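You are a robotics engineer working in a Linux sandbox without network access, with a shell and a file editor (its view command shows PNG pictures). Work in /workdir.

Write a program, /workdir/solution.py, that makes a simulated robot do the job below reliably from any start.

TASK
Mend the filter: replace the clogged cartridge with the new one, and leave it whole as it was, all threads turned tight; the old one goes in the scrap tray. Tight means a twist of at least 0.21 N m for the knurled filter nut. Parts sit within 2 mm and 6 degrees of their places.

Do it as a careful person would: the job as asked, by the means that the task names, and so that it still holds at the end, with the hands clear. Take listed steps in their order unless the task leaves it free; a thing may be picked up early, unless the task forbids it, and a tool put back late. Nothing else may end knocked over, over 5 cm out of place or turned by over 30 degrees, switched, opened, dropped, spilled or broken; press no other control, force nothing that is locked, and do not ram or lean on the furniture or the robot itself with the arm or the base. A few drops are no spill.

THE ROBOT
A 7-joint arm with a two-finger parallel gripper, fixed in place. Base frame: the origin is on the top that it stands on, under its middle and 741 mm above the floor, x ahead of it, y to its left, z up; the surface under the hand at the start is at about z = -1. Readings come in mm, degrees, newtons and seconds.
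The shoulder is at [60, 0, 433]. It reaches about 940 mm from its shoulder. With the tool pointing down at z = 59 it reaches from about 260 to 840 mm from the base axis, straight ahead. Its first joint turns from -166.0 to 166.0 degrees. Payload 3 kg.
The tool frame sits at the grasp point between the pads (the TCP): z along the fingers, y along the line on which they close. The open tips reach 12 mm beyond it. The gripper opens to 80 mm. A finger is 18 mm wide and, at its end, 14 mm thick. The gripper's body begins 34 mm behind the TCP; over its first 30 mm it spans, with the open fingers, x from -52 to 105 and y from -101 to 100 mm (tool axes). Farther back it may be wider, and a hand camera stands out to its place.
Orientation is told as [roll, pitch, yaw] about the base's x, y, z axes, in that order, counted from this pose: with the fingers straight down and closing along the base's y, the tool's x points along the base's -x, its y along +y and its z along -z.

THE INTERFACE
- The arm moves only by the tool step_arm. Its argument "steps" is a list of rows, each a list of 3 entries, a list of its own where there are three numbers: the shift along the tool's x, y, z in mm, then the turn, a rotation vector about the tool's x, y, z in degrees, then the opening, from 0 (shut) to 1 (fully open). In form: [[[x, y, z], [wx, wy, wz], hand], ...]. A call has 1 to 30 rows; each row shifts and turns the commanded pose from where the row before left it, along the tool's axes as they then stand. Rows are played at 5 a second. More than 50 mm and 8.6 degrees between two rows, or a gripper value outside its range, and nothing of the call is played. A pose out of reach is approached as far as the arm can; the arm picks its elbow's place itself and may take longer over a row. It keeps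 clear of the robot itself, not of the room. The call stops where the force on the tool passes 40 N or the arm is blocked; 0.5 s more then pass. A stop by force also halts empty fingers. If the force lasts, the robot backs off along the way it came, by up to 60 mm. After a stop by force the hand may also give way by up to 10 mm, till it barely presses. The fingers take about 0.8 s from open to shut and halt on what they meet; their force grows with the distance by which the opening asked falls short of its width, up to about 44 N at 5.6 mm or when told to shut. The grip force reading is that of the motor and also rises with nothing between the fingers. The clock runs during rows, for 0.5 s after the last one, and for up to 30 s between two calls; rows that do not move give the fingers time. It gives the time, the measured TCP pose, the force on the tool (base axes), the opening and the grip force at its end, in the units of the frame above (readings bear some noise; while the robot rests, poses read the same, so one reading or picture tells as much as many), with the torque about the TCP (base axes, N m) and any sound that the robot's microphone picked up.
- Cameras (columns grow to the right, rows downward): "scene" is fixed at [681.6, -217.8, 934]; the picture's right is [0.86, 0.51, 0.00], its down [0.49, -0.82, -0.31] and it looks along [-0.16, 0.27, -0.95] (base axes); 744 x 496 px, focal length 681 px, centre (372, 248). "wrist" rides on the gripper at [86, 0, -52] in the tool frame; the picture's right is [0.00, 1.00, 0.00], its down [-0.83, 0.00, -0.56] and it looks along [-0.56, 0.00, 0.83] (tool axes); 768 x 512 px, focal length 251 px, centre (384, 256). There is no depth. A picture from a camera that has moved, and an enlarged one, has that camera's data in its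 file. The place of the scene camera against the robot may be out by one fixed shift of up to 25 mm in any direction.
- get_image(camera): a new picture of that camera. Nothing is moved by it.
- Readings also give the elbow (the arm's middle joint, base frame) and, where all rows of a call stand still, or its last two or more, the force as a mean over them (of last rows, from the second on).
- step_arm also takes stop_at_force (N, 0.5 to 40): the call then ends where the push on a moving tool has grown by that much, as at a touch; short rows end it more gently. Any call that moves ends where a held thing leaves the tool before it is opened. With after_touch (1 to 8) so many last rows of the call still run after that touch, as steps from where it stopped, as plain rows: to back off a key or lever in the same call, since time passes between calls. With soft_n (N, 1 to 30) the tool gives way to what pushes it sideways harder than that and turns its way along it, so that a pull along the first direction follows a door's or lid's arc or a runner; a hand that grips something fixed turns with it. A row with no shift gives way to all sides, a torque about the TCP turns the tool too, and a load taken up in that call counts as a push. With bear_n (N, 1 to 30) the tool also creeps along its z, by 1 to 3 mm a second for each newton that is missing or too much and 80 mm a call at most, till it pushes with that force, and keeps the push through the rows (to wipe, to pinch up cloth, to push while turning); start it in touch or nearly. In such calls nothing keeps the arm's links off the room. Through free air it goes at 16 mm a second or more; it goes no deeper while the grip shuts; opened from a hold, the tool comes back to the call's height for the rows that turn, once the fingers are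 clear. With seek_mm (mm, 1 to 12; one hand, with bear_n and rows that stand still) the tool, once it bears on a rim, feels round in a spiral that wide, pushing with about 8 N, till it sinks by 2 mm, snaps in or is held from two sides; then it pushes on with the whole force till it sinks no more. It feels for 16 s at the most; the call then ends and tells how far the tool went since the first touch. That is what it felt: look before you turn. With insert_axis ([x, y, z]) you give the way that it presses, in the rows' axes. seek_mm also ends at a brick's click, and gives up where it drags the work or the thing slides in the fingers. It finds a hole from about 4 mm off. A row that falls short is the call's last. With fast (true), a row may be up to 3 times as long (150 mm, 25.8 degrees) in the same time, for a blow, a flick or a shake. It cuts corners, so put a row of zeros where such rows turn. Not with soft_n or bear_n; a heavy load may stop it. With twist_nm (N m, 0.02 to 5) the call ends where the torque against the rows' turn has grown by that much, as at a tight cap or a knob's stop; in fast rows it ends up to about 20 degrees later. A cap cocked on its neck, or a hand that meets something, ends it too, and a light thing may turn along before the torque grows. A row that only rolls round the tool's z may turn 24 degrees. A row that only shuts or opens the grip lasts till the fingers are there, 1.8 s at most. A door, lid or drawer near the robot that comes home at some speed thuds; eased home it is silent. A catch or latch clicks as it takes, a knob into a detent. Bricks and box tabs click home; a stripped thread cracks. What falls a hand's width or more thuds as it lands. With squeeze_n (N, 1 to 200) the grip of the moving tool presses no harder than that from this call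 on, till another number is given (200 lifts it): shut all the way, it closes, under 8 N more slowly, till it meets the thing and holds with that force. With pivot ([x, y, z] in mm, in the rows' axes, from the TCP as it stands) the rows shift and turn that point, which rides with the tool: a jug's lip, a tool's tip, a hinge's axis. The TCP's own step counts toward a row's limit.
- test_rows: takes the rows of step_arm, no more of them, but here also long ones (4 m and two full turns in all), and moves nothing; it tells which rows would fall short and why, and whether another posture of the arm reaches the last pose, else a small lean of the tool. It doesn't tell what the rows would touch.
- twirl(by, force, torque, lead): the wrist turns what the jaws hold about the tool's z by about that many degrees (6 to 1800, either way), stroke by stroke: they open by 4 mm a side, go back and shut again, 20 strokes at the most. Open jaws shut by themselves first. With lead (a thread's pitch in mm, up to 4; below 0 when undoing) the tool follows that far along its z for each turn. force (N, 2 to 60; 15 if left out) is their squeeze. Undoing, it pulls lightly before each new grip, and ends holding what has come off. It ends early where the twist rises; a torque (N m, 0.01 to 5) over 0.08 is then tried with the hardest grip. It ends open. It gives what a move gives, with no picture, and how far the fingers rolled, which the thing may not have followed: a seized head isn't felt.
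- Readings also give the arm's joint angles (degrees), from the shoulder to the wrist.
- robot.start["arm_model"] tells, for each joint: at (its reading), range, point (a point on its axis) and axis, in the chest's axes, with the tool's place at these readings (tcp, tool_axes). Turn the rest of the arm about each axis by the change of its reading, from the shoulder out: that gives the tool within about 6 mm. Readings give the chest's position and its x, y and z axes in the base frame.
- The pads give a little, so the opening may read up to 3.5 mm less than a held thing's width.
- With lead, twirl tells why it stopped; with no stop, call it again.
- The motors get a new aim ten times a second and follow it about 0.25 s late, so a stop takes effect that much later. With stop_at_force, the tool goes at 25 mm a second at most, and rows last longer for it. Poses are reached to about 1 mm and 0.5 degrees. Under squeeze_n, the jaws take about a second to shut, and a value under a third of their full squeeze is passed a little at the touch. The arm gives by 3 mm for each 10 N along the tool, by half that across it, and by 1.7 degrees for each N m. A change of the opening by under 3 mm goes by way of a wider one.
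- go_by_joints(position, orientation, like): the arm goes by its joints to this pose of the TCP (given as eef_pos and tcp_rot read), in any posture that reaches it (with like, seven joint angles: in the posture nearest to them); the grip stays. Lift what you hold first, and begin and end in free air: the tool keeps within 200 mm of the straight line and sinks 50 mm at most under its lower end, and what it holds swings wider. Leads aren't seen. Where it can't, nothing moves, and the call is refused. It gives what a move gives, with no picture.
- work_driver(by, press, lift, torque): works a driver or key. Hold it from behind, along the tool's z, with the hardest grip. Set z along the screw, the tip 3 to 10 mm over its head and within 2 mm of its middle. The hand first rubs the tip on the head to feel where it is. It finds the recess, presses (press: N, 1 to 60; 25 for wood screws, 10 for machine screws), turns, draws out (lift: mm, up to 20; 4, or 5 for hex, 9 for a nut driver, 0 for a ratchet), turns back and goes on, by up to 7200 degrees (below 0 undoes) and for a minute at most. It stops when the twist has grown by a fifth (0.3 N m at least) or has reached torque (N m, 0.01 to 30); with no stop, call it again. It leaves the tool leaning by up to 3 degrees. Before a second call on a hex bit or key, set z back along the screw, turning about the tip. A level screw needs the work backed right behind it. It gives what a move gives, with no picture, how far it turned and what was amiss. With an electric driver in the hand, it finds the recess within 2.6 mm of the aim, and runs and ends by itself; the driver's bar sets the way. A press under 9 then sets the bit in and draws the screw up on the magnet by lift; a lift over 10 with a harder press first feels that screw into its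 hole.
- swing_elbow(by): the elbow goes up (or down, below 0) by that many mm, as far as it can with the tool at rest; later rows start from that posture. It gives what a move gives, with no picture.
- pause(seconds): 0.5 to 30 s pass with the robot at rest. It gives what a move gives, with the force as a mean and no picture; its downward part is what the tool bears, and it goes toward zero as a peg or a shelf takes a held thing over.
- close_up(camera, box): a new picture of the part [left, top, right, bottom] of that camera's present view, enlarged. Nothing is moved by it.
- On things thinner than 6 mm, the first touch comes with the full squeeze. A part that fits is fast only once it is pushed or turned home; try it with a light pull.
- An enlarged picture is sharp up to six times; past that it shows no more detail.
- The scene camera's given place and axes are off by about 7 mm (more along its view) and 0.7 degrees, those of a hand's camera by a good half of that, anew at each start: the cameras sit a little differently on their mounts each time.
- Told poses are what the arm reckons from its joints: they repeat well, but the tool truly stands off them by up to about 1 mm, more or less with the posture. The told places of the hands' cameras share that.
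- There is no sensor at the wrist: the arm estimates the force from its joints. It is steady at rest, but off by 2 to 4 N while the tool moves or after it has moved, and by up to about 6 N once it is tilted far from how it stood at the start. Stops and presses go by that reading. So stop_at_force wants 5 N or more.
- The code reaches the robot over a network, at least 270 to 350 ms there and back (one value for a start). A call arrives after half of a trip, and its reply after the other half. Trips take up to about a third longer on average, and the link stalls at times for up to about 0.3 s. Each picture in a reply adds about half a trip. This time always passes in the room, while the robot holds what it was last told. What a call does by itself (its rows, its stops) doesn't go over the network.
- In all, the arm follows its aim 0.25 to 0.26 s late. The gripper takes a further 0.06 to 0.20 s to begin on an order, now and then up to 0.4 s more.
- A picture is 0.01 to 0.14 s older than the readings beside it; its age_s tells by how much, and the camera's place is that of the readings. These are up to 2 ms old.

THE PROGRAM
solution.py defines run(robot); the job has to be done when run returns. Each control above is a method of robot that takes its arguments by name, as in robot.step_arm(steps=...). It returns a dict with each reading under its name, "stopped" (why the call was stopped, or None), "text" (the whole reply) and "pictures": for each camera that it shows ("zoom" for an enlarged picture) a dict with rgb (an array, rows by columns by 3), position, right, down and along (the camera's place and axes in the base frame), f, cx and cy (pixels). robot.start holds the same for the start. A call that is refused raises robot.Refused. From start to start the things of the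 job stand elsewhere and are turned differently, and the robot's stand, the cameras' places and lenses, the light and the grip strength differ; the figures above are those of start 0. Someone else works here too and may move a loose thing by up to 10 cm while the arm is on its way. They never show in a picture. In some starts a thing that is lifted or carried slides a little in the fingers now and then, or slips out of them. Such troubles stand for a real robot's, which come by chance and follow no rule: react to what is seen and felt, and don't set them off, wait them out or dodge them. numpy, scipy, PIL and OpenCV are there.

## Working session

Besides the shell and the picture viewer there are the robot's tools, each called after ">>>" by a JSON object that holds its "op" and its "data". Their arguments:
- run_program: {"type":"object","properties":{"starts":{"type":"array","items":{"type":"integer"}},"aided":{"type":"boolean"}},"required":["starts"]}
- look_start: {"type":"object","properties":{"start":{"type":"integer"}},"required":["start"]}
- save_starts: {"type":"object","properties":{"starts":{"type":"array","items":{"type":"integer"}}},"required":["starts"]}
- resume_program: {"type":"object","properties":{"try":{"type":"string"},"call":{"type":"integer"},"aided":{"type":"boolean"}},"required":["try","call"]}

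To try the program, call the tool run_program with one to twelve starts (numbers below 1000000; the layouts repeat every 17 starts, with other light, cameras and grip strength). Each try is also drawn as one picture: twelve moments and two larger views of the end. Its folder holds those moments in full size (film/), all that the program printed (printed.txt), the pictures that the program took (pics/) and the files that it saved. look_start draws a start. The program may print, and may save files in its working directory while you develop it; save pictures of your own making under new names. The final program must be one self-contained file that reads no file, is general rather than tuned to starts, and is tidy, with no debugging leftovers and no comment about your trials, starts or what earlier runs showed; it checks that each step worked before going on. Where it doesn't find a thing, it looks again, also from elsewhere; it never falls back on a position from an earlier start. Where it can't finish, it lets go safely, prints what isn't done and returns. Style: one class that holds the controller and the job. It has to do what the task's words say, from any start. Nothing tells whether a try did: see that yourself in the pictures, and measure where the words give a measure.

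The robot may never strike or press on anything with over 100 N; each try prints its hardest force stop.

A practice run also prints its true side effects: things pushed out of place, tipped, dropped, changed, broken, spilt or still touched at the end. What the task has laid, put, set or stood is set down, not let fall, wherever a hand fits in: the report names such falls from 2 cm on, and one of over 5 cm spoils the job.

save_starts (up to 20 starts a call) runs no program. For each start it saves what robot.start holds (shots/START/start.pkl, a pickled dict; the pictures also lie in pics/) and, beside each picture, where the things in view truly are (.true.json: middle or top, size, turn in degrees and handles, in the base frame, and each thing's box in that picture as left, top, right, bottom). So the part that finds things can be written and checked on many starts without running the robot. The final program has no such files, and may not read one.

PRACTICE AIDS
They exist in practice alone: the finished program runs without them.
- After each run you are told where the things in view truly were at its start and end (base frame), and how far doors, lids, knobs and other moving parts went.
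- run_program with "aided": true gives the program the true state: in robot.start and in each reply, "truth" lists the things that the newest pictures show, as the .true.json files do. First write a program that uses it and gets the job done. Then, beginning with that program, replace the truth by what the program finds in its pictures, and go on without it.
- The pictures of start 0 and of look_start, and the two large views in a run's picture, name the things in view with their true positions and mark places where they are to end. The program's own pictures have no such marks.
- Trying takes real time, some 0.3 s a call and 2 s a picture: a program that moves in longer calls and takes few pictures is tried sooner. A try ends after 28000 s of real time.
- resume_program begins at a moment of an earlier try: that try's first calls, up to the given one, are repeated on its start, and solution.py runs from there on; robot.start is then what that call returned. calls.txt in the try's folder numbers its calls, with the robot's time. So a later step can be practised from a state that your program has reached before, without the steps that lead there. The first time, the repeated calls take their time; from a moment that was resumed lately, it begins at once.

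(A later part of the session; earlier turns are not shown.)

```bash
cd /workdir; ls -R runs; cut -c1-500 runs/002_start3/printed.txt | head -60; cat runs/002_start3/calls.txt | cut -c1-200
```

```text
runs:
002_start3

runs/002_start3:
calls.txt
film
film.png
pics
printed.txt
solution.py

runs/002_start3/film:
00_0s.png
01_0s.png
02_7s.png
03_7s.png
04_7s.png
05_12s.png
06_12s.png
07_81s.png
08_81s.png
09_81s.png
10_82s.png
11_82s.png

runs/002_start3/pics:
000_scene.json
000_scene.png
000_wrist.json
000_wrist.png
001_zoom.json
001_zoom.png
002_zoom.json
002_zoom.png
008_wrist.json
008_wrist.png
009_zoom.json
009_zoom.png
012_wrist.json
012_wrist.png
014_zoom.json
014_zoom.png
017_wrist.json
017_wrist.png
018_zoom.json
018_zoom.png
[{'name': 'new cartridge', 'centre': [682.0, -107.0, 22.0], 'size': [32.0, 32.0, 46.0], 'yaw': 48.0, 'tilt': 0, 'foot_top_z': [-1.0, 45.0]}, {'name': 'filter cover', 'centre': [660.0, -11.0, 61.0], 'size': [50.0, 50.0, 74.0], 'yaw': 0.0, 'tilt': 0, 'foot_top_z': [24.0, 98.0]}, {'name': 'knurled filter nut', 'centre': [660.0, -11.0, 106.0], 'size': [30.0, 30.0, 16.0], 'yaw': 0.0, 'tilt': 0, 'foot_top_z': [98.0, 114.0]}, {'name': 'scrap tray', 'top': [526.0, -175.0, 3.0], 'size': [100.0, 80.0], 'y
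>> close_up {'camera': 'scene', 'box': [20, 70, 320, 270]} ['zoom']
2.48 times; it has an f, cx and cy of its own
dict_keys(['stopped', 'text', '2.48 times; it has an f, cx and cy of its own', 'truth', 'pictures']) {'position': array([  -4.8, -473. ,  415.6]), 'right': array([ 0.4668, -0.8844,  0.    ]), 'down': array([-0.3299, -0.1742, -0.9278]), 'along': array([ 0.8205,  0.4331, -0.3731]), 'f': 1689.8, 'cx': 873.0, 'cy': 441.4, 'age_s': 0.076} (496, 744, 3)
>> close_up {'camera': 'scene', 'box': [160, 75, 280, 185]} ['zoom']
4.51 times; it has an f, cx and cy of its own
target [np.float64(660.0), np.float64(-11.0), 300] 0
>> step_arm {} []
time: 3.8 | eef_pos: [660.2, -10.8, 299.3] | tcp_rot: [-0.1, 0.2, -0.1] | ft_force: [1.4, -0.1, 1.8] | ft_torque: [0.02, 0.26, 0.01] | width: 80.0 | gripper_force: 0.0 | joint angles: [47.7, 28.3, -52.4, 113.7, 28.4, 51.9, -19.6] | 
time: 3.8
eef_pos: [660.2, -10.8, 299.3]
tcp_rot: [-0.1, 0.2, -0.1]
ft_force: [1.4, -0.1, 1.8]
ft_torque: [0.02, 0.26, 0.01]
width: 80.0
gripper_force: 0.0
joint angles: [47.7, 28.3, -52.4, 113.7, 28.4, 51.9, -19.6]
elbow: [238.8, 99.9, 686.9]
joints allow a turn about the tool's z of: [160.0, -200.0]
chest position: [-0.0, 0.0, 433.2]
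chest axes: [[1.0, 0.0, 0.0], [0.0, 1.0, 0.0], [0.0, 0.0, 1.0]]
dict_keys(['stopped', 'text', 'time', 'eef_pos', 'tcp_rot', 'ft_force', 'ft_torque', 'width', 'gripper_force', 'joint angles', 'elbow', "joints allow a turn about the tool's z of", 'chest position', 'chest axes', 'truth', 'pictures'])
target [np.float64(660.0), np.float64(-11.0), 300] 0
>> step_arm {} []
time: 4.8 | eef_pos: [659.7, -11.1, 300.7] | tcp_rot: [0.2, -0.3, 0.0] | ft_force: [1.9, 0.6, 1.1] | ft_torque: [0.0, 0.36, 0.03] | width: 80.0 | gripper_force: 0.0 | joint angles: [47.8, 27.7, -52.5, 114.3, 28.5, 51.3, -19.9] | 
target [np.float64(660.0), np.float64(-11.0), 160] 0
>> step_arm {} []
time: 6.7 | eef_pos: [660.1, -11.6, 160.0] | tcp_rot: [0.1, 0.1, 0.0] | ft_force: [1.3, -0.1, 0.8] | ft_torque: [0.07, 0.07, -0.07] | width: 80.0 | gripper_force: 0.0 | joint angles: [37.7, 42.5, -39.3, 112.8, 42.0, 40.0, -28.0] | 
target [np.float64(660.0), np.float64(-11.0), 160] 0
>> step_arm {} []
time: 7.7 | eef_pos: [660.0, -11.3, 160.1] | tcp_rot: [-0.3, -0.2, 0.1] | ft_force: [0.8, -0.6, 1.0] | ft_torque: [0.07, 0.12, -0.04] | width: 80.0 | gripper_force: 0.1 | joint angles: [38.1, 42.5, -39.4, 113.1, 41.8, 39.4, -27.8] | 
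>> get_image {'camera': 'wrist'} ['wrist']
taken
>> close_up {'camera': 'wrist', 'box': [290, 200, 482, 328]} ['zoom']
4.00 times; it has an f, cx and cy of its own
dict_keys(['stopped', 'text', '4.00 times; it has an f, cx and cy of its own', 'truth', 'pictures']) {'position': array([574.3, -10.1, 210.6]), 'right': array([-9.0e-04,  1.0e+00, -5.1e-03]), 'down': array([0.8248, 0.0037, 0.5654]), 'along': array([ 0.5654, -0.0037, -0.8248]), 'f': 1004.0, 'cx': 376.0, 'cy': 224.0, 'age_s': 0.042} (512, 768, 3)
target [np.float64(660.0), np.float64(-11.0), 112] 0
>> step_arm {} []
time: 10.5 | eef_pos: [660.2, -10.7, 112.4] | tcp_rot: [0.1, 0.2, 0.0] | ft_force: [0.8, -1.5, 0.4] | ft_torque: [0.22, 0.22, -0.19] | width: 48.0 | gripper_force: 0.1 | joint angles: [35.1, 48.4, -35.6, 110.3, 46.5, 37.1, -30.5] | 
target [np.float64(660.0), np.float64(-11.0), 112] 0
>> step_arm {} []
time: 11.6 | eef_pos: [659.8, -10.9, 111.4] | tcp_rot: [0.1, 0.2, 0.1] | ft_force: [0.0, -0.8, 0.6] | ft_torque: [0.1, 0.09, -0.07] | width: 48.0 | gripper_force: 0.1 | joint angles: [35.0, 48.3, -35.5, 110.4, 46.6, 36.9, -30.7] | 
>> get_image {'camera': 'wrist'} ['wrist']
taken
>> close_up {'camera': 'scene', 'box': [220, 170, 370, 270]} ['zoom']
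4.96 times; it has an f, cx and cy of its own
>> twirl {'by': -1800, 'force': 25, 'lead': -1.5} []
time: 80.9
eef_pos: [659.5, -10.6, 116.2]
tcp_rot: [0.0, -0.2, -138.8]
ft_force: [1.0, 0.3, 2.4]
mean force: [0.94, 0.15, 2.44]
ft_torque: [0.04, 0.15, -0.13]
width: 45.6
gripper_force: 0.1
joint angles: [-33.6, 45.8, 31.8, 111.3, -41.4, 35.1, -195.5]
elbow: [312.9, -116.0, 602.9]
chest position: [-0.0, 0.0, 433.2]
chest axes: [[1.0, 0.0, 0.0], [0.0, 1.0, 0.0], [0.0, 0.0, 1.0]]
fingers rolled: -940.0
1 0.3 s close_up
2 0.8 s close_up
3 3.8 s step_arm
4 4.8 s step_arm
5 6.7 s step_arm
6 7.7 s step_arm
7 8.2 s get_image
8 8.7 s close_up
9 10.5 s step_arm
10 11.6 s step_arm
11 11.9 s get_image
12 12.5 s close_up
13 80.9 s twirl
14 81.2 s get_image
15 81.7 s close_up
```

```bash
cd /workdir; cat > mont.py <<'E'
import sys,cv2,numpy as np
out=sys.argv[1]; cols=int(sys.argv[2]); w=int(sys.argv[3]); h=w*2//3
ims=[]
for f in sys.argv[4:]:
    im=cv2.imread(f); s=min(w/im.shape[1],h/im.shape[0]); im=cv2.resize(im,None,fx=s,fy=s,interpolation=cv2.INTER_AREA)
    c=np.zeros((h,w,3),np.uint8); c[:im.shape[0],:im.shape[1]]=im[:h,:w]
    cv2.putText(c,'/'.join([p for p in f.split('/') if p not in('runs','pics')])[-40:],(3,12),0,.4,(0,255,255),1); ims.append(c)
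while len(ims)%cols: ims.append(ims[0]*0)
cv2.imwrite(out,np.vstack([np.hstack(ims[i:i+cols]) for i in range(0,len(ims),cols)]))
E
P=runs/002_start3/pics; python3 mont.py m.png 2 700 $P/001_zoom.png $P/002_zoom.png $P/008_wrist.png $P/009_zoom.png $P/012_wrist.png $P/014_zoom.png $P/017_wrist.png $P/018_zoom.png
```

```text
(no output)
```

View /workdir/m.png

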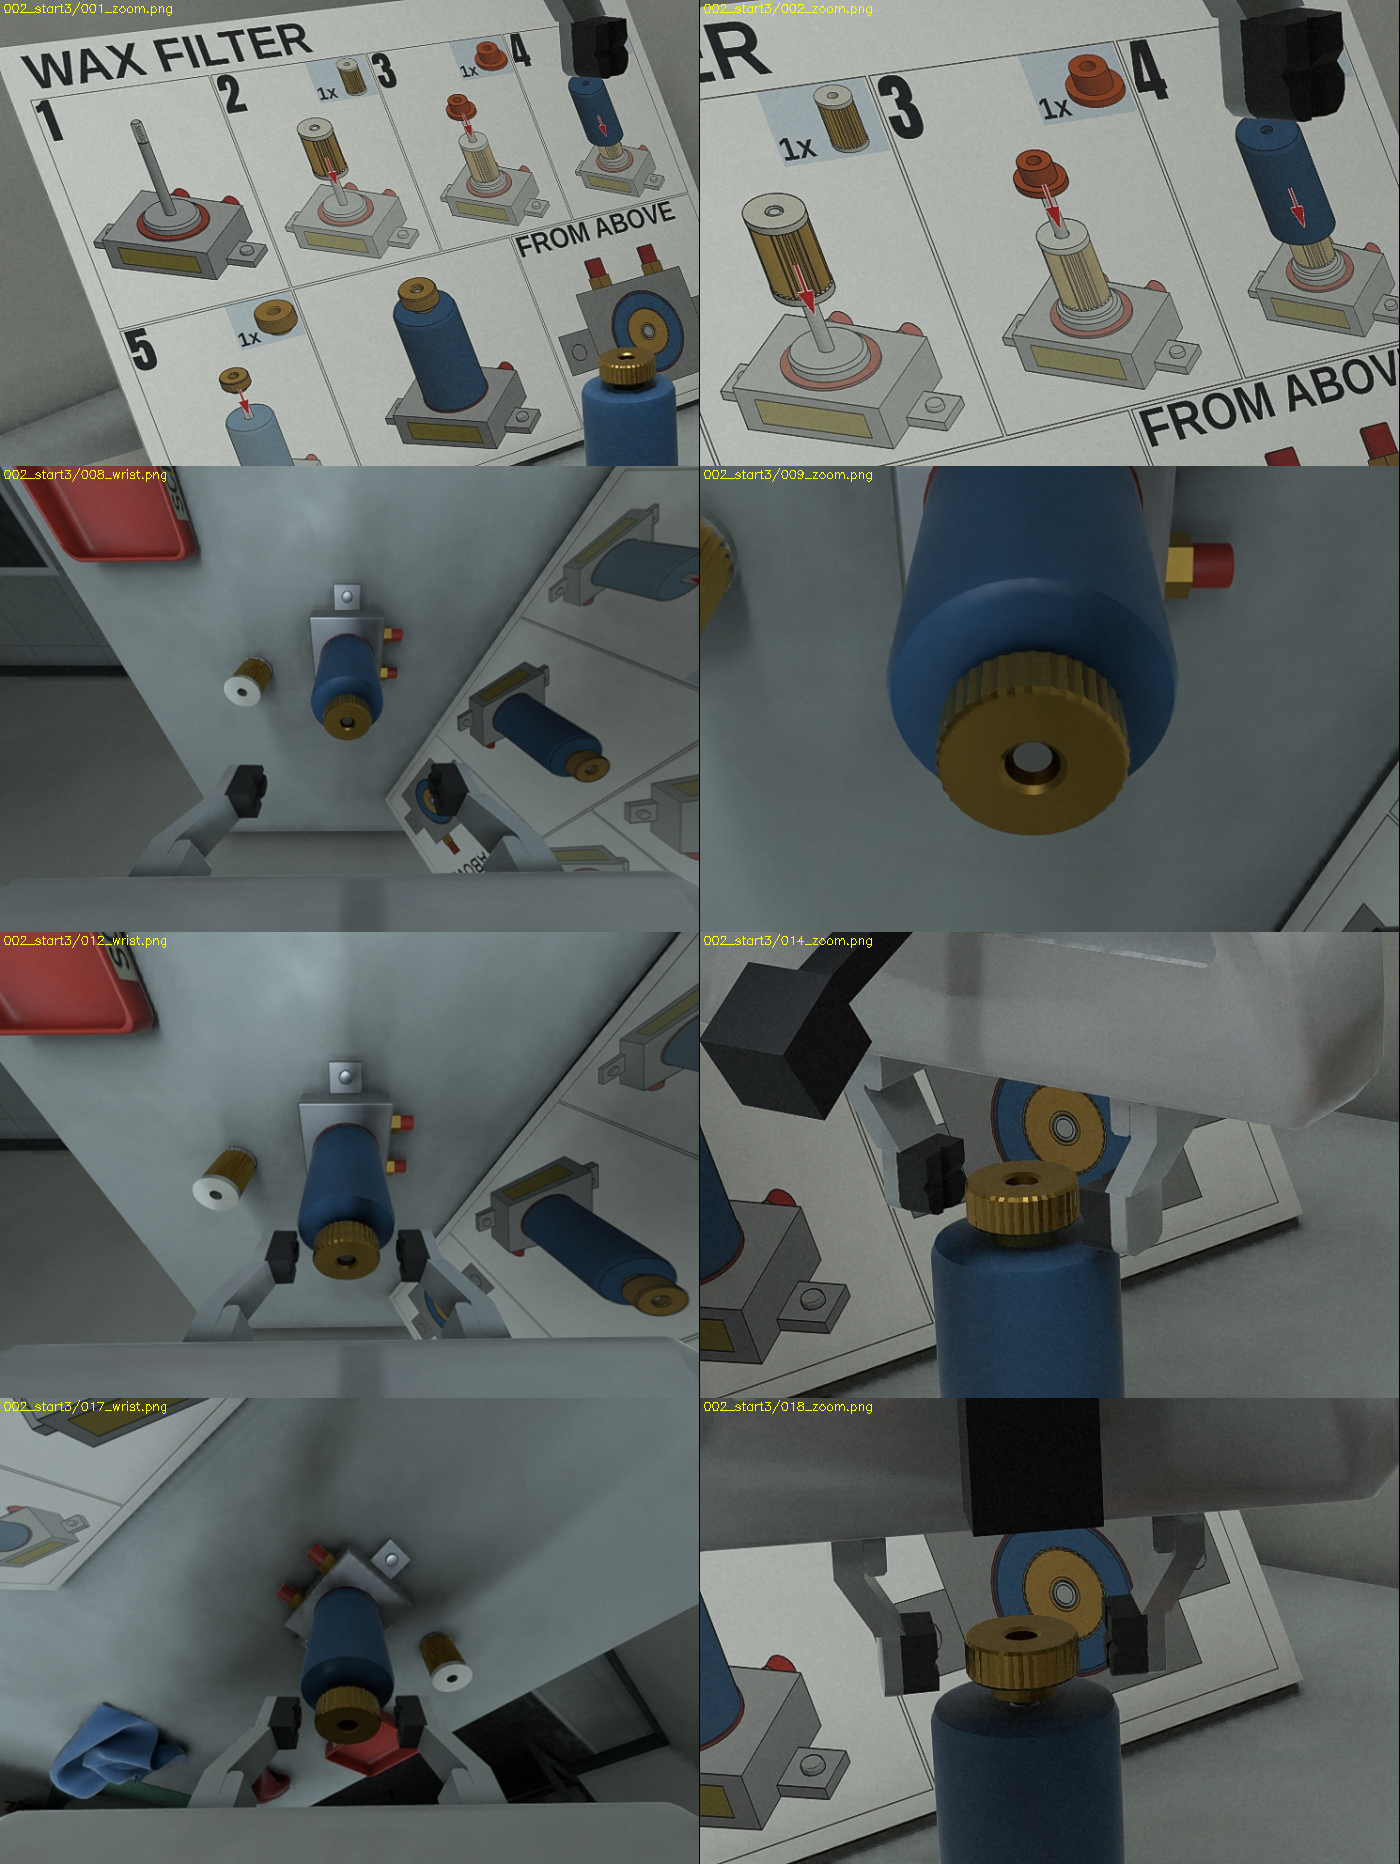

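```bash
cd /workdir; mkdir -p dev; cat > dev/base0.py <<'E'
import numpy as np, cv2, pickle, time
from scipy.spatial.transform import Rotation as Rot
R0=np.diag([-1.,1,-1])
np.set_printoptions(precision=2,suppress=True,linewidth=200)
SKIP={'text','pictures','truth','chest position','chest axes','elbow','joint angles',"joints allow a turn about the tool's z of",'time','eef_pos','tcp_rot','ft_force','ft_torque','width','gripper_force'}
def RZ(y,p=0,r=0): return Rot.from_euler('xyz',[r,p,y],degrees=True).as_matrix()@R0
class B:
    def __init__(s,robot): s.robot=robot; s.r=robot.start; s.T={}; s.hand=s.r.get('width',80)/80; s.n=0; s.up(s.r)
    def up(s,r):
        for t in r.get('truth') or []:
            if 'centre' in t: s.T[t['name']]=t
    def pose(s):
        r=s.r; return np.array(r['eef_pos']), Rot.from_euler('xyz',r['tcp_rot'],degrees=True).as_matrix()@R0
    def call(s,name,tag='',**k):
        r=getattr(s.robot,name)(**k); s.up(r); s.n+=1
        if 'eef_pos' in r:
            s.r=r
            print(s.n,name[:5],tag,r['time'],r['eef_pos'],r['tcp_rot'],'F',r['ft_force'],'T',r['ft_torque'],'w',r['width'],r['gripper_force'],{a:b for a,b in r.items() if a not in SKIP and b is not None} or '')
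        return r
    def move(s,p,R=0,hand=None,step=30,still=0,**k):
        if hand is not None: s.hand=hand
        p0,Ra=s.pose(); Rb=RZ(R) if np.isscalar(R) else R
        w=Rot.from_matrix(Ra.T@Rb).as_rotvec(degrees=True); d=np.array(p)-p0
        n=int(max(1,np.ceil(np.linalg.norm(d)/step),np.ceil(np.linalg.norm(w)/8)))
        rows=[];R=Ra
        for i in range(n):
            rows.append([(R.T@d/n).tolist(),(w/n).tolist(),s.hand]); R=R@Rot.from_rotvec(w/n,degrees=True).as_matrix()
        rows+=[[[0,0,0],[0,0,0],s.hand]]*still
        return s.call('step_arm',tag=str(np.array(p,float)),steps=rows,**k)
    def rows(s,d=(0,0,0),w=(0,0,0),n=1,still=0,**k):
        return s.call('step_arm',tag=f'rel{d}{w}x{n}+{still}',steps=[[list(d),list(w),s.hand]]*n+[[[0,0,0],[0,0,0],s.hand]]*still,**k)
    def grip(s,h,**k):
        s.hand=h; return s.rows(n=3,**k)
    def truth(s):
        for n,t in s.T.items():
            if 'cloth' not in n and 'leaf' not in n: print('   T',n,t['centre'],t['size'],t['yaw'],t['tilt'],t['foot_top_z'])
    def zoom(s,cam,p,r):
        if cam=='scene': c=s.scene
        else:
            P,R=s.pose(); c=dict(position=P+R@[86,0,-52],right=R@[0,1,0],down=R@[-.828,0,-.561],along=R@[-.561,0,.828],f=251,cx=384,cy=256)
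        d=np.array(p)-c['position']; z=d@c['along']; u=c['cx']+c['f']*(d@c['right'])/z; v=c['cy']+c['f']*(d@c['down'])/z; h=max(c['f']*r/z,c['cy']/6)
        h=min(h,c['cy']); u=np.clip(u,1.5*h,2*c['cx']-1.5*h); v=np.clip(v,h,2*c['cy']-h)
        return s.call('close_up',camera=cam,box=[int(u-1.5*h),int(v-h),int(u+1.5*h),int(v+h)])['pictures']['zoom']
    def img(s,cam):
        p=s.call('get_image',camera=cam)['pictures'][cam]
        if cam=='scene': s.scene=p
        return p
E
cat dev/base0.py - > solution.py <<'E'
def run(robot):
    b=B(robot); b.call('pause',seconds=.5); b.img('scene')
    for i in range(3):
        r=b.call('twirl',by=-1800,force=25,lead=-1.25); print(r['text'].split('chest axes')[1])
        if r['width']<33: break
    b.hand=0
    b.zoom('scene',[660,-11,100],40); b.truth()
    p,R=b.pose(); b.move(p+[0,0,25],R,step=8)
    b.move([660,-11,150],0)
    b.zoom('scene',[660,-11,120],40); b.zoom('wrist',[660,-11,130],45); b.truth()
    b.move([570,-60,150],0); b.move([570,-60,30],0); b.move([570,-60,5],0,step=2,stop_at_force=6)
    b.grip(.6); b.move([570,-60,60],0,hand=.6);b.zoom('wrist',[570,-60,8],25); b.move([570,-60,160],0,hand=1)
    b.move([660,-11,160],0); b.zoom('wrist',[660,-11,95],35)
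    b.move([660,-11,84],0,step=15); b.grip(0); b.move([660,-11,190],0,step=8)
    b.zoom('scene',[660,-11,100],90); b.img('wrist'); b.truth()
    b.move([520,20,190],0); b.move([520,20,75],0); b.move([520,20,50],0,step=2,stop_at_force=6); b.grip(1); b.move([520,20,160],0)
    b.zoom('wrist',[520,20,60],45)
    b.move([660,-11,160],0); b.zoom('wrist',[660,-11,70],45); b.zoom('scene',[660,-11,70],50); b.truth()
    for i in range(3): b.rows(n=1)
    for i in range(6): b.rows((0.3,0,0))
    for i in range(6): b.rows((-0.3,0,0))
    for i in range(3): b.rows((0,10,0),n=2); b.rows((0,-10,0),n=2)
    for i in range(3): b.rows((0,10,0),n=2,still=3); b.rows((0,-10,0),n=2,still=3)
    for i in range(3): b.rows((0,0,-10),n=2); b.rows((0,0,10),n=2)
E
```

```text
(no output)
```

>>> {"op": "resume_program", "data": {"try": "002_start3", "call": 13, "aided": true}}

```text
start 3: the program crashed; ended at 199 s after 12 calls; force stops 0; side effects: wf nut is still touched; picture: runs/003_start3/film.png
truly, at the start (base frame, mm): new cartridge middle [682.0, -107.0, 22.0], turned 48.0 degrees; filter cover middle [660.0, -11.0, 61.0], turned 0.0 degrees; knurled filter nut middle [660.0, -11.0, 106.0], turned 0.0 degrees; scrap tray top [526.0, -175.0, 3.0], turned 1.0 degrees; scrap tray middle [526.0, -175.0, 10.0], turned -179.0 degrees; red cloth middle [291.0, -97.0, 16.0], its own corners [[352.0, -107.0, -1.0], [280.0, -168.0, 1.0], [243.0, -73.0, -1.0], [242.0, -95.0, 59.0]], 20% lying open; blue cloth middle [291.0, 78.0, 15.0], its own corners [[288.0, 133.0, -1.0], [258.0, 89.0, -1.0], [294.0, -2.0, 1.0], [362.0, 84.0, 0.0]], 24% lying open
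truly, at the end (base frame, mm): new cartridge middle [682.0, -107.0, 22.0], turned 48.0 degrees; filter cover middle [660.0, -11.0, 61.0], turned 0.0 degrees; knurled filter nut middle [660.0, -11.0, 142.0], turned 68.0 degrees; scrap tray top [526.0, -175.0, 3.0], turned 1.0 degrees; filter leaflet middle [747.0, 204.0, 131.0], turned -17.0 degrees; scrap tray middle [526.0, -175.0, 10.0], turned -179.0 degrees; red cloth middle [291.0, -97.0, 16.0], its own corners [[352.0, -107.0, -1.0], [280.0, -168.0, 1.0], [243.0, -73.0, -1.0], [242.0, -95.0, 59.0]], 20% lying open; blue cloth middle [291.0, 78.0, 15.0], its own corners [[288.0, 133.0, -1.0], [258.0, 89.0, -1.0], [294.0, -2.0, 1.0], [362.0, 84.0, 0.0]], 24% lying open
 cover [660.0, -11.0, 61.0] [50.0, 50.0, 74.0] 0.0 0 [24.0, 98.0]
   T knurled filter nut [660.0, -11.0, 118.0] [30.0, 30.0, 16.0] 40.0 1 [110.0, 126.0]
   T scrap tray [526.0, -175.0, 10.0] [110.0, 90.0, 22.0] -179.0 0 [-1.0, 21.0]
6 step_ [659.3 -10.3 153.6] 193.3 [658.9, -10.3, 153.1] [0.6, 0.2, -137.4] F [1.2, 0.4, 0.0] T [-0.06, 0.08, -0.04] w 29.2 32.9 
7 step_ [660. -11. 150.] 195.3 [660.2, -11.3, 153.2] [0.7, -0.1, -109.3] F [1.7, 0.2, 1.2] T [0.06, 0.02, -0.18] w 29.2 32.7 {'out of reach, approached as far as the arm can': 'row 5 (row 5: joint 7 at its end (1 is at the shoulder); short by 0.0 mm and 8.0 degrees)'}
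   T new cartridge [682.0, -107.0, 22.0] [32.0, 32.0, 46.0] 48.0 0 [-1.0, 45.0]
   T filter cover [660.0, -11.0, 61.0] [50.0, 50.0, 74.0] 0.0 0 [24.0, 98.0]
   T knurled filter nut [660.0, -11.0, 142.0] [30.0, 30.0, 16.0] 68.0 1 [134.0, 150.0]
   T scrap tray [526.0, -175.0, 10.0] [110.0, 90.0, 22.0] -179.0 0 [-1.0, 21.0]
10 step_ [570. -60. 150.] 197.4 [660.1, -10.8, 153.1] [0.6, -0.1, -109.3] F [1.8, 0.5, 0.9] T [0.01, 0.05, -0.13] w 29.2 32.4 {'out of reach, approached as far as the arm can': 'row 1 (row 1: joint 7 at its end (1 is at the shoulder); short by 7.0 mm and 8.0 degrees)'}
11 step_ [570. -60.  30.] 198.4 [660.1, -10.8, 153.1] [0.6, -0.1, -109.3] F [1.8, 0.6, 0.9] T [-0.02, 0.04, -0.11] w 29.2 32.2 {'out of reach, approached as far as the arm can': 'row 1 (row 1: joint 7 at its end (1 is at the shoulder); short by 11.0 mm and 8.0 degrees)'}
Traceback (most recent call last):
  File "solution.py", line 58, in run
    b.move([570,-60,150],0); b.move([570,-60,30],0); b.move([570,-60,5],0,step=2,stop_at_force=6)
                                                     ~~~~~~^^^^^^^^^^^^^^^^^^^^^^^^^^^^^^^^^^^^^^
  File "solution.py", line 29, in move
    return s.call('step_arm',tag=str(np.array(p,float)),steps=rows,**k)
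           ~~~~~~^^^^^^^^^^^^^^^^^^^^^^^^^^^^^^^^^^^^^^^^^^^^^^^^^^^^^^
  File "solution.py", line 15, in call
    r=getattr(s.robot,name)(**k); s.up(r); s.n+=1
Refused: the rows must be a list of 1 to 30 entries
```

```bash
cd /workdir; head -24 runs/003_start3/printed.txt | cut -c1-400; cat runs/003_start3/calls.txt | tail -14
```

```text
1 pause  82.2 [659.3, -10.5, 116.2] [0.0, -0.2, -138.8] F [1.0, 0.2, 2.3] T [0.04, 0.15, -0.12] w 45.6 0.0 {'mean force': [1.1, 0.27, 2.34]}
3 twirl  144.8 [659.5, -10.5, 120.8] [0.6, -0.1, -137.8] F [1.6, -0.6, 0.5] T [0.02, 0.25, -0.09] w 45.5 0.1 {'mean force': [1.82, -0.91, 0.55], 'fingers rolled': -720.0, 'strokes': 5}
: [[1.0, 0.0, 0.0], [0.0, 1.0, 0.0], [0.0, 0.0, 1.0]]
fingers rolled: -720.0
strokes: 5
4 twirl  191.1 [659.3, -10.3, 128.6] [0.6, 0.2, -137.4] F [1.3, -0.4, -0.7] T [0.05, 0.11, -0.05] w 29.4 22.4 {'stopped': 'it has come off its thread and is still held', 'fingers rolled': -540.0, 'strokes': 4}
: [[1.0, 0.0, 0.0], [0.0, 1.0, 0.0], [0.0, 0.0, 1.0]]
fingers rolled: -540.0
strokes: 4
stopped: it has come off its thread and is still held
   T new cartridge [682.0, -107.0, 22.0] [32.0, 32.0, 46.0] 48.0 0 [-1.0, 45.0]
   T filter cover [660.0, -11.0, 61.0] [50.0, 50.0, 74.0] 0.0 0 [24.0, 98.0]
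   T knurled filter nut [660.0, -11.0, 118.0] [30.0, 30.0, 16.0] 40.0 1 [110.0, 126.0]
   T scrap tray [526.0, -175.0, 10.0] [110.0, 90.0, 22.0] -179.0 0 [-1.0, 21.0]
6 step_ [659.3 -10.3 153.6] 193.3 [658.9, -10.3, 153.1] [0.6, 0.2, -137.4] F [1.2, 0.4, 0.0] T [-0.06, 0.08, -0.04] w 29.2 32.9 
7 step_ [660. -11. 150.] 195.3 [660.2, -11.3, 153.2] [0.7, -0.1, -109.3] F [1.7, 0.2, 1.2] T [0.06, 0.02, -0.18] w 29.2 32.7 {'out of reach, approached as far as the arm can': 'row 5 (row 5: joint 7 at its end (1 is at the shoulder); short by 0.0 mm and 8.0 degrees)'}
   T new cartridge [682.0, -107.0, 22.0] [32.0, 32.0, 46.0] 48.0 0 [-1.0, 45.0]
   T filter cover [660.0, -11.0, 61.0] [50.0, 50.0, 74.0] 0.0 0 [24.0, 98.0]
   T knurled filter nut [660.0, -11.0, 142.0] [30.0, 30.0, 16.0] 68.0 1 [134.0, 150.0]
   T scrap tray [526.0, -175.0, 10.0] [110.0, 90.0, 22.0] -179.0 0 [-1.0, 21.0]
10 step_ [570. -60. 150.] 197.4 [660.1, -10.8, 153.1] [0.6, -0.1, -109.3] F [1.8, 0.5, 0.9] T [0.01, 0.05, -0.13] w 29.2 32.4 {'out of reach, approached as far as the arm can': 'row 1 (row 1: joint 7 at its end (1 is at the shoulder); short by 7.0 mm and 8.0 degrees)'}
11 step_ [570. -60.  30.] 198.4 [660.1, -10.8, 153.1] [0.6, -0.1, -109.3] F [1.8, 0.6, 0.9] T [-0.02, 0.04, -0.11] w 29.2 32.2 {'out of reach, approached as far as the arm can': 'row 1 (row 1: joint 7 at its end (1 is at the shoulder); short by 11.0 mm and 8.0 degrees)'}
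Traceback (most recent call last):
11 11.9 s get_image
12 12.5 s close_up
13 80.9 s twirl
14 82.2 s pause
15 82.6 s get_image
16 144.8 s twirl
17 191.1 s twirl
18 191.5 s close_up
19 193.3 s step_arm
20 195.3 s step_arm
21 195.7 s close_up
22 196.2 s close_up
23 197.4 s step_arm
24 198.4 s step_arm
```

```bash
cd /workdir; python3 - <<'E'
s=open('dev/base0.py').read()
a=s.index("        p0,Ra=s.pose(); Rb="); b=s.index("    def rows(")
s=s[:a]+'''        p0,Ra=s.pose(); e0=np.array(s.r['tcp_rot']); e0[2]=s.yaw(); e1=np.array([0,0,R]) if np.isscalar(R) else np.array(R)
        d=np.array(p)-p0
        n=int(max(1,np.ceil(np.linalg.norm(d)/step),np.ceil(np.linalg.norm(e1-e0)/8)))
        rows=[];R=Ra
        for i in range(n):
            e=e0+(e1-e0)*(i+1)/n; Rn=RZ(e[2],e[1],e[0])
            rows.append([(R.T@d/n).tolist(),Rot.from_matrix(R.T@Rn).as_rotvec(degrees=True).tolist(),s.hand]); R=Rn
        rows+=[[[0,0,0],[0,0,0],s.hand]]*still
        for i in range(0,len(rows),30):
            r=s.call('step_arm',tag=str(np.array(p,float)),steps=rows[i:i+30],**k)
            if r['stopped']: break
        return r
    def yaw(s):
        p=s.r['eef_pos']; g=np.degrees(np.arctan2(p[1],p[0]-60))-s.r['joint angles'][6]; y=s.r['tcp_rot'][2]
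        return y+360*round((g-y)/360)
'''+s[b:]
open('dev/base0.py','w').write(s)
E
cat dev/base0.py - > solution.py <<'E'
def run(robot):
    b=B(robot); b.call('pause',seconds=.5); b.img('scene')
    b.hand=0
    b.move([660,-11,150],0)
    b.zoom('scene',[660,-11,120],40); b.zoom('wrist',[660,-11,130],45); b.truth()
    b.move([570,-60,150],0); b.move([570,-60,30],0); b.move([570,-60,5],0,step=2,stop_at_force=6)
    b.grip(.6); b.move([570,-60,60],0,hand=.6);b.zoom('wrist',[570,-60,8],25); b.move([570,-60,160],0,hand=1)
    b.move([660,-11,160],0); b.zoom('wrist',[660,-11,95],35)
    b.move([660,-11,84],0,step=15); b.grip(0); b.move([660,-11,190],0,step=8)
    b.zoom('scene',[660,-11,100],90); b.img('wrist'); b.truth()
    b.move([520,20,190],0); b.move([520,20,75],0); b.move([520,20,50],0,step=2,stop_at_force=6); b.grip(1); b.move([520,20,160],0)
    b.zoom('wrist',[520,20,60],45)
    b.move([660,-11,160],0); b.zoom('wrist',[660,-11,70],45); b.zoom('scene',[660,-11,70],50); b.truth()
    for i in range(3): b.rows(n=1)
    for i in range(6): b.rows((0.3,0,0))
    for i in range(6): b.rows((-0.3,0,0))
    for i in range(3): b.rows((0,10,0),n=2); b.rows((0,-10,0),n=2)
    for i in range(3): b.rows((0,10,0),n=2,still=3); b.rows((0,-10,0),n=2,still=3)
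    for i in range(3): b.rows((0,0,-10),n=2); b.rows((0,0,10),n=2)
E
```

```text
(no output)
```

>>> {"op": "resume_program", "data": {"try": "003_start3", "call": 19, "aided": true}}

```text
start 3: the program ran to its end; ended at 281 s after 61 calls; force stops 0; side effects: none; picture: runs/004_start3/film.png
truly, at the start (base frame, mm): new cartridge middle [682.0, -107.0, 22.0], turned 48.0 degrees; filter cover middle [660.0, -11.0, 61.0], turned 0.0 degrees; knurled filter nut middle [660.0, -11.0, 106.0], turned 0.0 degrees; scrap tray top [526.0, -175.0, 3.0], turned 1.0 degrees; scrap tray middle [526.0, -175.0, 10.0], turned -179.0 degrees; red cloth middle [291.0, -97.0, 16.0], its own corners [[352.0, -107.0, -1.0], [280.0, -168.0, 1.0], [243.0, -73.0, -1.0], [242.0, -95.0, 59.0]], 20% lying open; blue cloth middle [291.0, 78.0, 15.0], its own corners [[288.0, 133.0, -1.0], [258.0, 89.0, -1.0], [294.0, -2.0, 1.0], [362.0, 84.0, 0.0]], 24% lying open
truly, at the end (base frame, mm): new cartridge middle [682.0, -107.0, 22.0], turned 48.0 degrees; cartridge keeper middle [660.0, -11.0, 84.0], turned 0.0 degrees; filter cover middle [519.0, 20.0, 36.0], turned 0.0 degrees; knurled filter nut middle [572.0, -61.0, 7.0], turned 177.0 degrees; clogged cartridge middle [660.0, -11.0, 54.0], turned 0.0 degrees; scrap tray top [526.0, -175.0, 3.0], turned 1.0 degrees; filter leaflet middle [747.0, 204.0, 131.0], turned -17.0 degrees; scrap tray middle [526.0, -175.0, 10.0], turned -179.0 degrees; red cloth middle [291.0, -97.0, 16.0], its own corners [[352.0, -107.0, -1.0], [280.0, -168.0, 1.0], [243.0, -73.0, -1.0], [242.0, -95.0, 59.0]], 20% lying open; blue cloth middle [291.0, 78.0, 15.0], its own corners [[288.0, 133.0, -1.0], [258.0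, 89.0, -1.0], [294.0, -2.0, 1.0], [362.0, 84.0, 0.0]], 24% lying open
rel(0, -10, 0)(0, 0, 0)x2+0 257.1 [659.9, -11.8, 159.9] [-0.1, 0.1, -0.1] F [1.1, 0.1, 0.5] T [-0.05, 0.22, 0.03] w 79.8 0.0 
46 step_ rel(0, 10, 0)(0, 0, 0)x2+0 258.3 [660.3, 8.4, 159.9] [-0.2, 0.1, -0.1] F [0.8, -1.9, 0.6] T [0.24, 0.07, -0.24] w 79.8 0.1 
47 step_ rel(0, -10, 0)(0, 0, 0)x2+0 259.7 [660.1, -12.0, 159.9] [-0.1, 0.1, -0.1] F [0.2, -1.3, 0.3] T [0.15, 0.23, -0.05] w 79.8 0.1 
48 step_ rel(0, 10, 0)(0, 0, 0)x2+0 261.1 [660.3, 8.7, 159.5] [-0.2, 0.1, -0.1] F [2.2, -0.8, 0.8] T [0.11, 0.32, -0.09] w 79.8 0.0 
49 step_ rel(0, -10, 0)(0, 0, 0)x2+0 262.3 [660.2, -12.3, 160.0] [-0.1, 0.1, -0.1] F [0.6, 0.0, 1.2] T [-0.08, 0.15, -0.07] w 79.8 0.0 
50 step_ rel(0, 10, 0)(0, 0, 0)x2+3 264.2 [659.8, 9.0, 159.7] [-0.1, 0.1, -0.1] F [1.2, -0.3, 1.6] T [0.18, -0.07, -0.18] w 79.8 0.1 {'mean force': [0.66, -0.77, 1.72]}
51 step_ rel(0, -10, 0)(0, 0, 0)x2+3 266.1 [660.0, -11.2, 159.5] [-0.1, 0.1, -0.1] F [-0.1, -0.9, 0.8] T [0.24, 0.05, 0.04] w 79.8 0.0 {'mean force': [0.02, -0.83, 0.75]}
52 step_ rel(0, 10, 0)(0, 0, 0)x2+3 267.9 [659.8, 8.8, 159.8] [-0.1, 0.1, -0.1] F [0.0, -1.1, -0.1] T [0.18, -0.13, -0.15] w 79.8 0.0 {'mean force': [0.0, -0.88, 0.12]}
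53 step_ rel(0, -10, 0)(0, 0, 0)x2+3 269.8 [659.7, -11.6, 160.1] [-0.1, 0.1, -0.1] F [0.3, -0.5, 0.9] T [0.16, -0.08, -0.06] w 79.8 0.0 {'mean force': [0.29, -0.21, 0.89]}
54 step_ rel(0, 10, 0)(0, 0, 0)x2+3 271.7 [660.2, 8.4, 159.9] [-0.1, 0.1, -0.1] F [0.6, -1.2, 1.7] T [0.12, 0.02, -0.15] w 79.8 0.1 {'mean force': [0.53, -1.32, 1.68]}
55 step_ rel(0, -10, 0)(0, 0, 0)x2+3 273.5 [660.1, -11.6, 160.2] [-0.1, 0.1, -0.1] F [-0.5, -0.2, 1.2] T [-0.01, -0.07, 0.11] w 79.8 0.0 {'mean force': [-0.29, -0.19, 1.22]}
56 step_ rel(0, 0, -10)(0, 0, 0)x2+0 274.7 [659.8, -11.5, 179.4] [-0.1, 0.1, -0.1] F [0.9, -0.9, 0.5] T [0.08, 0.17, -0.1] w 79.8 0.0 
57 step_ rel(0, 0, 10)(0, 0, 0)x2+0 275.9 [660.0, -11.6, 160.2] [-0.1, 0.1, -0.1] F [0.5, 0.2, 2.2] T [0.01, 0.12, 0.13] w 79.8 0.1 
58 step_ rel(0, 0, -10)(0, 0, 0)x2+0 277.2 [659.5, -11.4, 179.4] [-0.1, 0.1, -0.1] F [0.5, -0.6, 0.1] T [0.09, 0.13, -0.15] w 79.8 0.0 
59 step_ rel(0, 0, 10)(0, 0, 0)x2+0 278.5 [660.3, -11.5, 160.5] [-0.1, 0.1, -0.1] F [1.5, -0.5, 2.7] T [0.09, 0.03, -0.17] w 79.8 0.0 
60 step_ rel(0, 0, -10)(0, 0, 0)x2+0 279.8 [659.7, -11.5, 179.9] [-0.1, 0.1, -0.1] F [0.0, 0.1, -0.1] T [-0.05, -0.13, -0.04] w 79.8 0.0 
61 step_ rel(0, 0, 10)(0, 0, 0)x2+0 281.0 [660.2, -11.6, 160.1] [-0.1, 0.1, -0.1] F [1.3, -0.1, 1.5] T [-0.04, 0.03, -0.05] w 79.8 0.0
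```

```bash
cd /workdir; head -54 runs/004_start3/printed.txt | grep -v "tray\|new cart"| cut -c1-250; P=runs/004_start3/pics; ls $P/*.png; python3 mont.py m.png 2 700 $(ls $P/*.png | tail -9 | grep -v wrist)
```

```text
1 pause  194.6 [659.2, -10.2, 153.7] [0.6, 0.2, -137.4] F [1.0, -0.2, -0.7] T [-0.02, -0.09, -0.01] w 29.2 32.6 {'mean force': [0.98, -0.02, -0.3]}
3 step_ [660. -11. 150.] 201.7 [658.9, -10.5, 150.4] [0.1, -0.1, 0.3] F [1.3, 0.6, 0.8] T [-0.15, 0.0, 0.0] w 29.2 32.3 
   T filter cover [660.0, -11.0, 61.0] [50.0, 50.0, 74.0] 0.0 0 [24.0, 98.0]
   T knurled filter nut [660.0, -10.0, 141.0] [30.0, 30.0, 16.0] 178.0 1 [133.0, 149.0]
6 step_ [570. -60. 150.] 204.4 [570.4, -59.1, 151.0] [-0.1, 0.1, -0.1] F [1.5, -0.6, -0.3] T [0.08, 0.27, 0.07] w 29.2 32.7 
7 step_ [570. -60.  30.] 206.3 [570.1, -60.4, 29.5] [-0.1, 0.1, -0.1] F [0.9, 0.4, 0.6] T [0.03, 0.19, 0.04] w 29.2 31.9 
8 step_ [570. -60.   5.] 208.9 [570.6, -60.3, 16.1] [-0.1, 0.1, -0.1] F [1.5, 0.7, 2.9] T [0.02, 0.2, -0.05] w 29.2 32.6 {'stopped': "stopped in row 9: the force on the tool changed by as much as was asked; the commanded pose now lies on the row's li
9 step_ rel(0, 0, 0)(0, 0, 0)x3+0 210.8 [570.6, -60.3, 16.1] [-0.1, 0.1, -0.1] F [1.6, 1.0, 2.3] T [0.01, 0.21, -0.08] w 48.2 0.0 {'mean force': [1.56, 0.78, 2.46]}
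10 step_ [570. -60.  60.] 212.1 [569.1, -60.6, 59.9] [0.2, -0.2, -0.1] F [1.1, -0.2, 0.8] T [0.16, 0.09, -0.11] w 48.2 0.1 
12 step_ [570. -60. 160.] 214.3 [569.7, -60.1, 160.4] [-0.1, 0.0, -0.1] F [1.2, 0.1, 1.8] T [0.07, 0.3, -0.08] w 80.0 0.1 
13 step_ [660. -11. 160.] 216.0 [660.3, -10.4, 159.6] [-0.2, 0.2, -0.1] F [0.3, 0.1, 0.8] T [-0.07, -0.01, 0.0] w 80.0 0.1 
15 step_ [660. -11.  84.] 218.5 [660.3, -10.7, 84.0] [0.1, -0.2, 0.4] F [-0.4, -0.3, 1.3] T [-0.03, 0.06, -0.2] w 80.0 0.1 
16 step_ rel(0, 0, 0)(0, 0, 0)x3+0 220.4 [660.2, -10.7, 84.0] [0.2, -0.3, 0.4] F [0.0, -0.3, 1.2] T [0.05, 0.1, -0.26] w 49.8 33.0 {'mean force': [-0.29, -0.34, 1.23]}
17 step_ [660. -11. 190.] 224.0 [660.3, -10.9, 190.4] [-0.1, 0.2, -0.1] F [2.3, -0.8, 0.1] T [0.0, 0.24, -0.01] w 49.8 32.8 
   T filter cover [659.0, -11.0, 167.0] [50.0, 50.0, 74.0] 0.0 1 [130.0, 205.0]
   T knurled filter nut [572.0, -61.0, 7.0] [30.0, 30.0, 16.0] 177.0 0 [-1.0, 15.0]
   T cartridge keeper [660.0, -11.0, 84.0] [33.0, 33.0, 15.0] 0.0 0 [77.0, 92.0]
   T clogged cartridge [660.0, -11.0, 54.0] [32.0, 32.0, 46.0] 0.0 0 [31.0, 77.0]
20 step_ [520.  20. 190.] 227.1 [519.4, 19.1, 190.0] [0.3, 0.0, -0.1] F [2.3, 0.2, -0.1] T [0.02, 0.11, 0.02] w 49.8 32.4 
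21 step_ [520.  20.  75.] 228.7 [521.4, 20.5, 74.5] [-0.2, -0.1, -0.1] F [0.6, 0.0, -0.5] T [0.13, 0.08, 0.01] w 49.8 33.5 
22 step_ [520.  20.  50.] 231.6 [519.7, 20.2, 58.9] [-0.1, -0.1, -0.1] F [0.9, -0.6, 1.1] T [0.16, 0.09, 0.01] w 49.8 32.6 {'stopped': "stopped in row 10: the force on the tool changed by as much as was asked; the commanded pose now lies on the row's
23 step_ rel(0, 0, 0)(0, 0, 0)x3+0 233.5 [519.7, 20.2, 58.9] [-0.1, -0.1, 0.4] F [0.8, -0.3, 1.3] T [0.14, 0.13, -0.04] w 79.8 0.1 {'mean force': [1.03, -0.33, 1.16]}
24 step_ [520.  20. 160.] 235.2 [519.8, 20.0, 160.1] [0.3, 0.0, -0.1] F [0.6, -0.6, 1.9] T [0.09, 0.03, -0.22] w 79.8 0.0 
26 step_ [660. -11. 160.] 237.5 [660.4, -12.3, 160.1] [-0.1, 0.3, -0.1] F [0.4, 0.2, 0.5] T [-0.02, 0.03, 0.08] w 79.8 0.1 
   T filter cover [519.0, 20.0, 36.0] [50.0, 50.0, 74.0] 0.0 0 [-1.0, 73.0]
   T knurled filter nut [572.0, -61.0, 7.0] [30.0, 30.0, 16.0] 177.0 0 [-1.0, 15.0]
   T cartridge keeper [660.0, -11.0, 84.0] [33.0, 33.0, 15.0] 0.0 0 [77.0, 92.0]
   T clogged cartridge [660.0, -11.0, 54.0] [32.0, 32.0, 46.0] 0.0 0 [31.0, 77.0]
29 step_ rel(0, 0, 0)(0, 0, 0)x1+0 239.7 [659.9, -11.9, 160.1] [-0.1, 0.1, -0.1] F [0.8, -0.1, 0.6] T [0.08, 0.01, -0.02] w 79.8 0.1 {'mean force': [0.9, 0.13, 0.72]}
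30 step_ rel(0, 0, 0)(0, 0, 0)x1+0 240.8 [660.0, -11.8, 160.1] [-0.1, 0.1, -0.1] F [1.0, 0.0, 0.8] T [0.05, 0.04, -0.08] w 79.8 0.0 {'mean force': [0.98, 0.05, 0.74]}
31 step_ rel(0, 0, 0)(0, 0, 0)x1+0 241.8 [660.0, -11.9, 160.1] [-0.1, 0.1, -0.1] F [1.0, -0.1, 0.8] T [0.06, 0.05, -0.05] w 79.8 0.1 {'mean force': [0.92, -0.07, 0.73]}
32 step_ rel(0.3, 0, 0)(0, 0, 0)x1+0 242.9 [660.0, -11.9, 160.1] [-0.1, 0.1, -0.1] F [1.0, 0.1, 1.0] T [0.08, 0.04, -0.04] w 79.8 0.2 
33 step_ rel(0.3, 0, 0)(0, 0, 0)x1+0 244.0 [660.0, -11.8, 160.1] [-0.1, 0.1, -0.1] F [1.0, 0.1, 1.0] T [0.09, 0.06, -0.06] w 79.8 0.0 
34 step_ rel(0.3, 0, 0)(0, 0, 0)x1+0 245.1 [660.0, -11.9, 160.1] [-0.1, 0.1, -0.1] F [1.0, 0.0, 0.8] T [0.12, 0.08, -0.12] w 79.8 0.1 
35 step_ rel(0.3, 0, 0)(0, 0, 0)x1+0 246.1 [659.1, -11.5, 160.1] [-0.1, 0.1, -0.1] F [1.1, -0.3, 1.5] T [0.11, 0.21, -0.03] w 79.8 0.0 
36 step_ rel(0.3, 0, 0)(0, 0, 0)x1+0 247.1 [659.1, -11.6, 160.0] [-0.1, 0.1, -0.1] F [1.4, -0.2, 1.9] T [0.21, 0.24, 0.0] w 79.8 0.1 
37 step_ rel(0.3, 0, 0)(0, 0, 0)x1+0 248.2 [659.1, -11.6, 160.0] [-0.1, 0.1, -0.1] F [1.0, -0.3, 2.0] T [0.15, 0.16, -0.05] w 79.8 0.1 
38 step_ rel(-0.3, 0, 0)(0, 0, 0)x1+0 249.3 [659.1, -11.6, 160.0] [-0.1, 0.1, -0.1] F [1.0, 0.0, 1.8] T [0.09, 0.15, -0.04] w 79.8 0.0 
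39 step_ rel(-0.3, 0, 0)(0, 0, 0)x1+0 250.3 [659.1, -11.6, 160.0] [-0.1, 0.1, -0.1] F [1.0, 0.3, 1.8] T [0.04, 0.15, -0.02] w 79.8 0.2 
40 step_ rel(-0.3, 0, 0)(0, 0, 0)x1+0 251.4 [659.1, -11.6, 160.0] [-0.1, 0.1, -0.1] F [0.9, 0.0, 2.0] T [0.11, 0.12, -0.07] w 79.8 0.1 
41 step_ rel(-0.3, 0, 0)(0, 0, 0)x1+0 252.4 [659.1, -11.6, 160.0] [-0.1, 0.1, -0.1] F [0.9, -0.2, 1.9] T [0.09, 0.07, -0.05] w 79.8 0.0 
42 step_ rel(-0.3, 0, 0)(0, 0, 0)x1+0 253.5 [660.0, -11.0, 160.0] [-0.1, 0.1, -0.1] F [0.5, -0.6, 1.8] T [0.19, 0.03, -0.01] w 79.8 0.0 
43 step_ rel(-0.3, 0, 0)(0, 0, 0)x1+0 254.5 [659.9, -11.1, 160.0] [-0.1, 0.1, -0.1] F [0.7, -0.9, 1.8] T [0.28, 0.08, 0.0] w 79.8 0.1 
44 step_ rel(0, 10, 0)(0, 0, 0)x2+0 255.8 [660.0, 8.8, 160.0] [-0.2, 0.1, -0.1] F [0.0, -0.6, 1.9] T [-0.04, -0.09, -0.05] w 79.8 0.0 
45 step_ rel(0, -10, 0)(0, 0, 0)x2+0 257.1 [659.9, -11.8, 159.9] [-0.1, 0.1, -0.1] F [1.1, 0.1, 0.5] T [-0.05, 0.22, 0.03] w 79.8 0.0 
46 step_ rel(0, 10, 0)(0, 0, 0)x2+0 258.3 [660.3, 8.4, 159.9] [-0.2, 0.1, -0.1] F [0.8, -1.9, 0.6] T [0.24, 0.07, -0.24] w 79.8 0.1 
47 step_ rel(0, -10, 0)(0, 0, 0)x2+0 259.7 [660.1, -12.0, 159.9] [-0.1, 0.1, -0.1] F [0.2, -1.3, 0.3] T [0.15, 0.23, -0.05] w 79.8 0.1 
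48 step_ rel(0, 10, 0)(0, 0, 0)x2+0 261.1 [660.3, 8.7, 159.5] [-0.2, 0.1, -0.1] F [2.2, -0.8, 0.8] T [0.11, 0.32, -0.09] w 79.8 0.0 
runs/004_start3/pics/029_scene.png
runs/004_start3/pics/031_zoom.png
runs/004_start3/pics/032_zoom.png
runs/004_start3/pics/039_zoom.png
runs/004_start3/pics/042_zoom.png
runs/004_start3/pics/047_zoom.png
runs/004_start3/pics/048_wrist.png
runs/004_start3/pics/055_zoom.png
runs/004_start3/pics/057_zoom.png
runs/004_start3/pics/058_zoom.png
```

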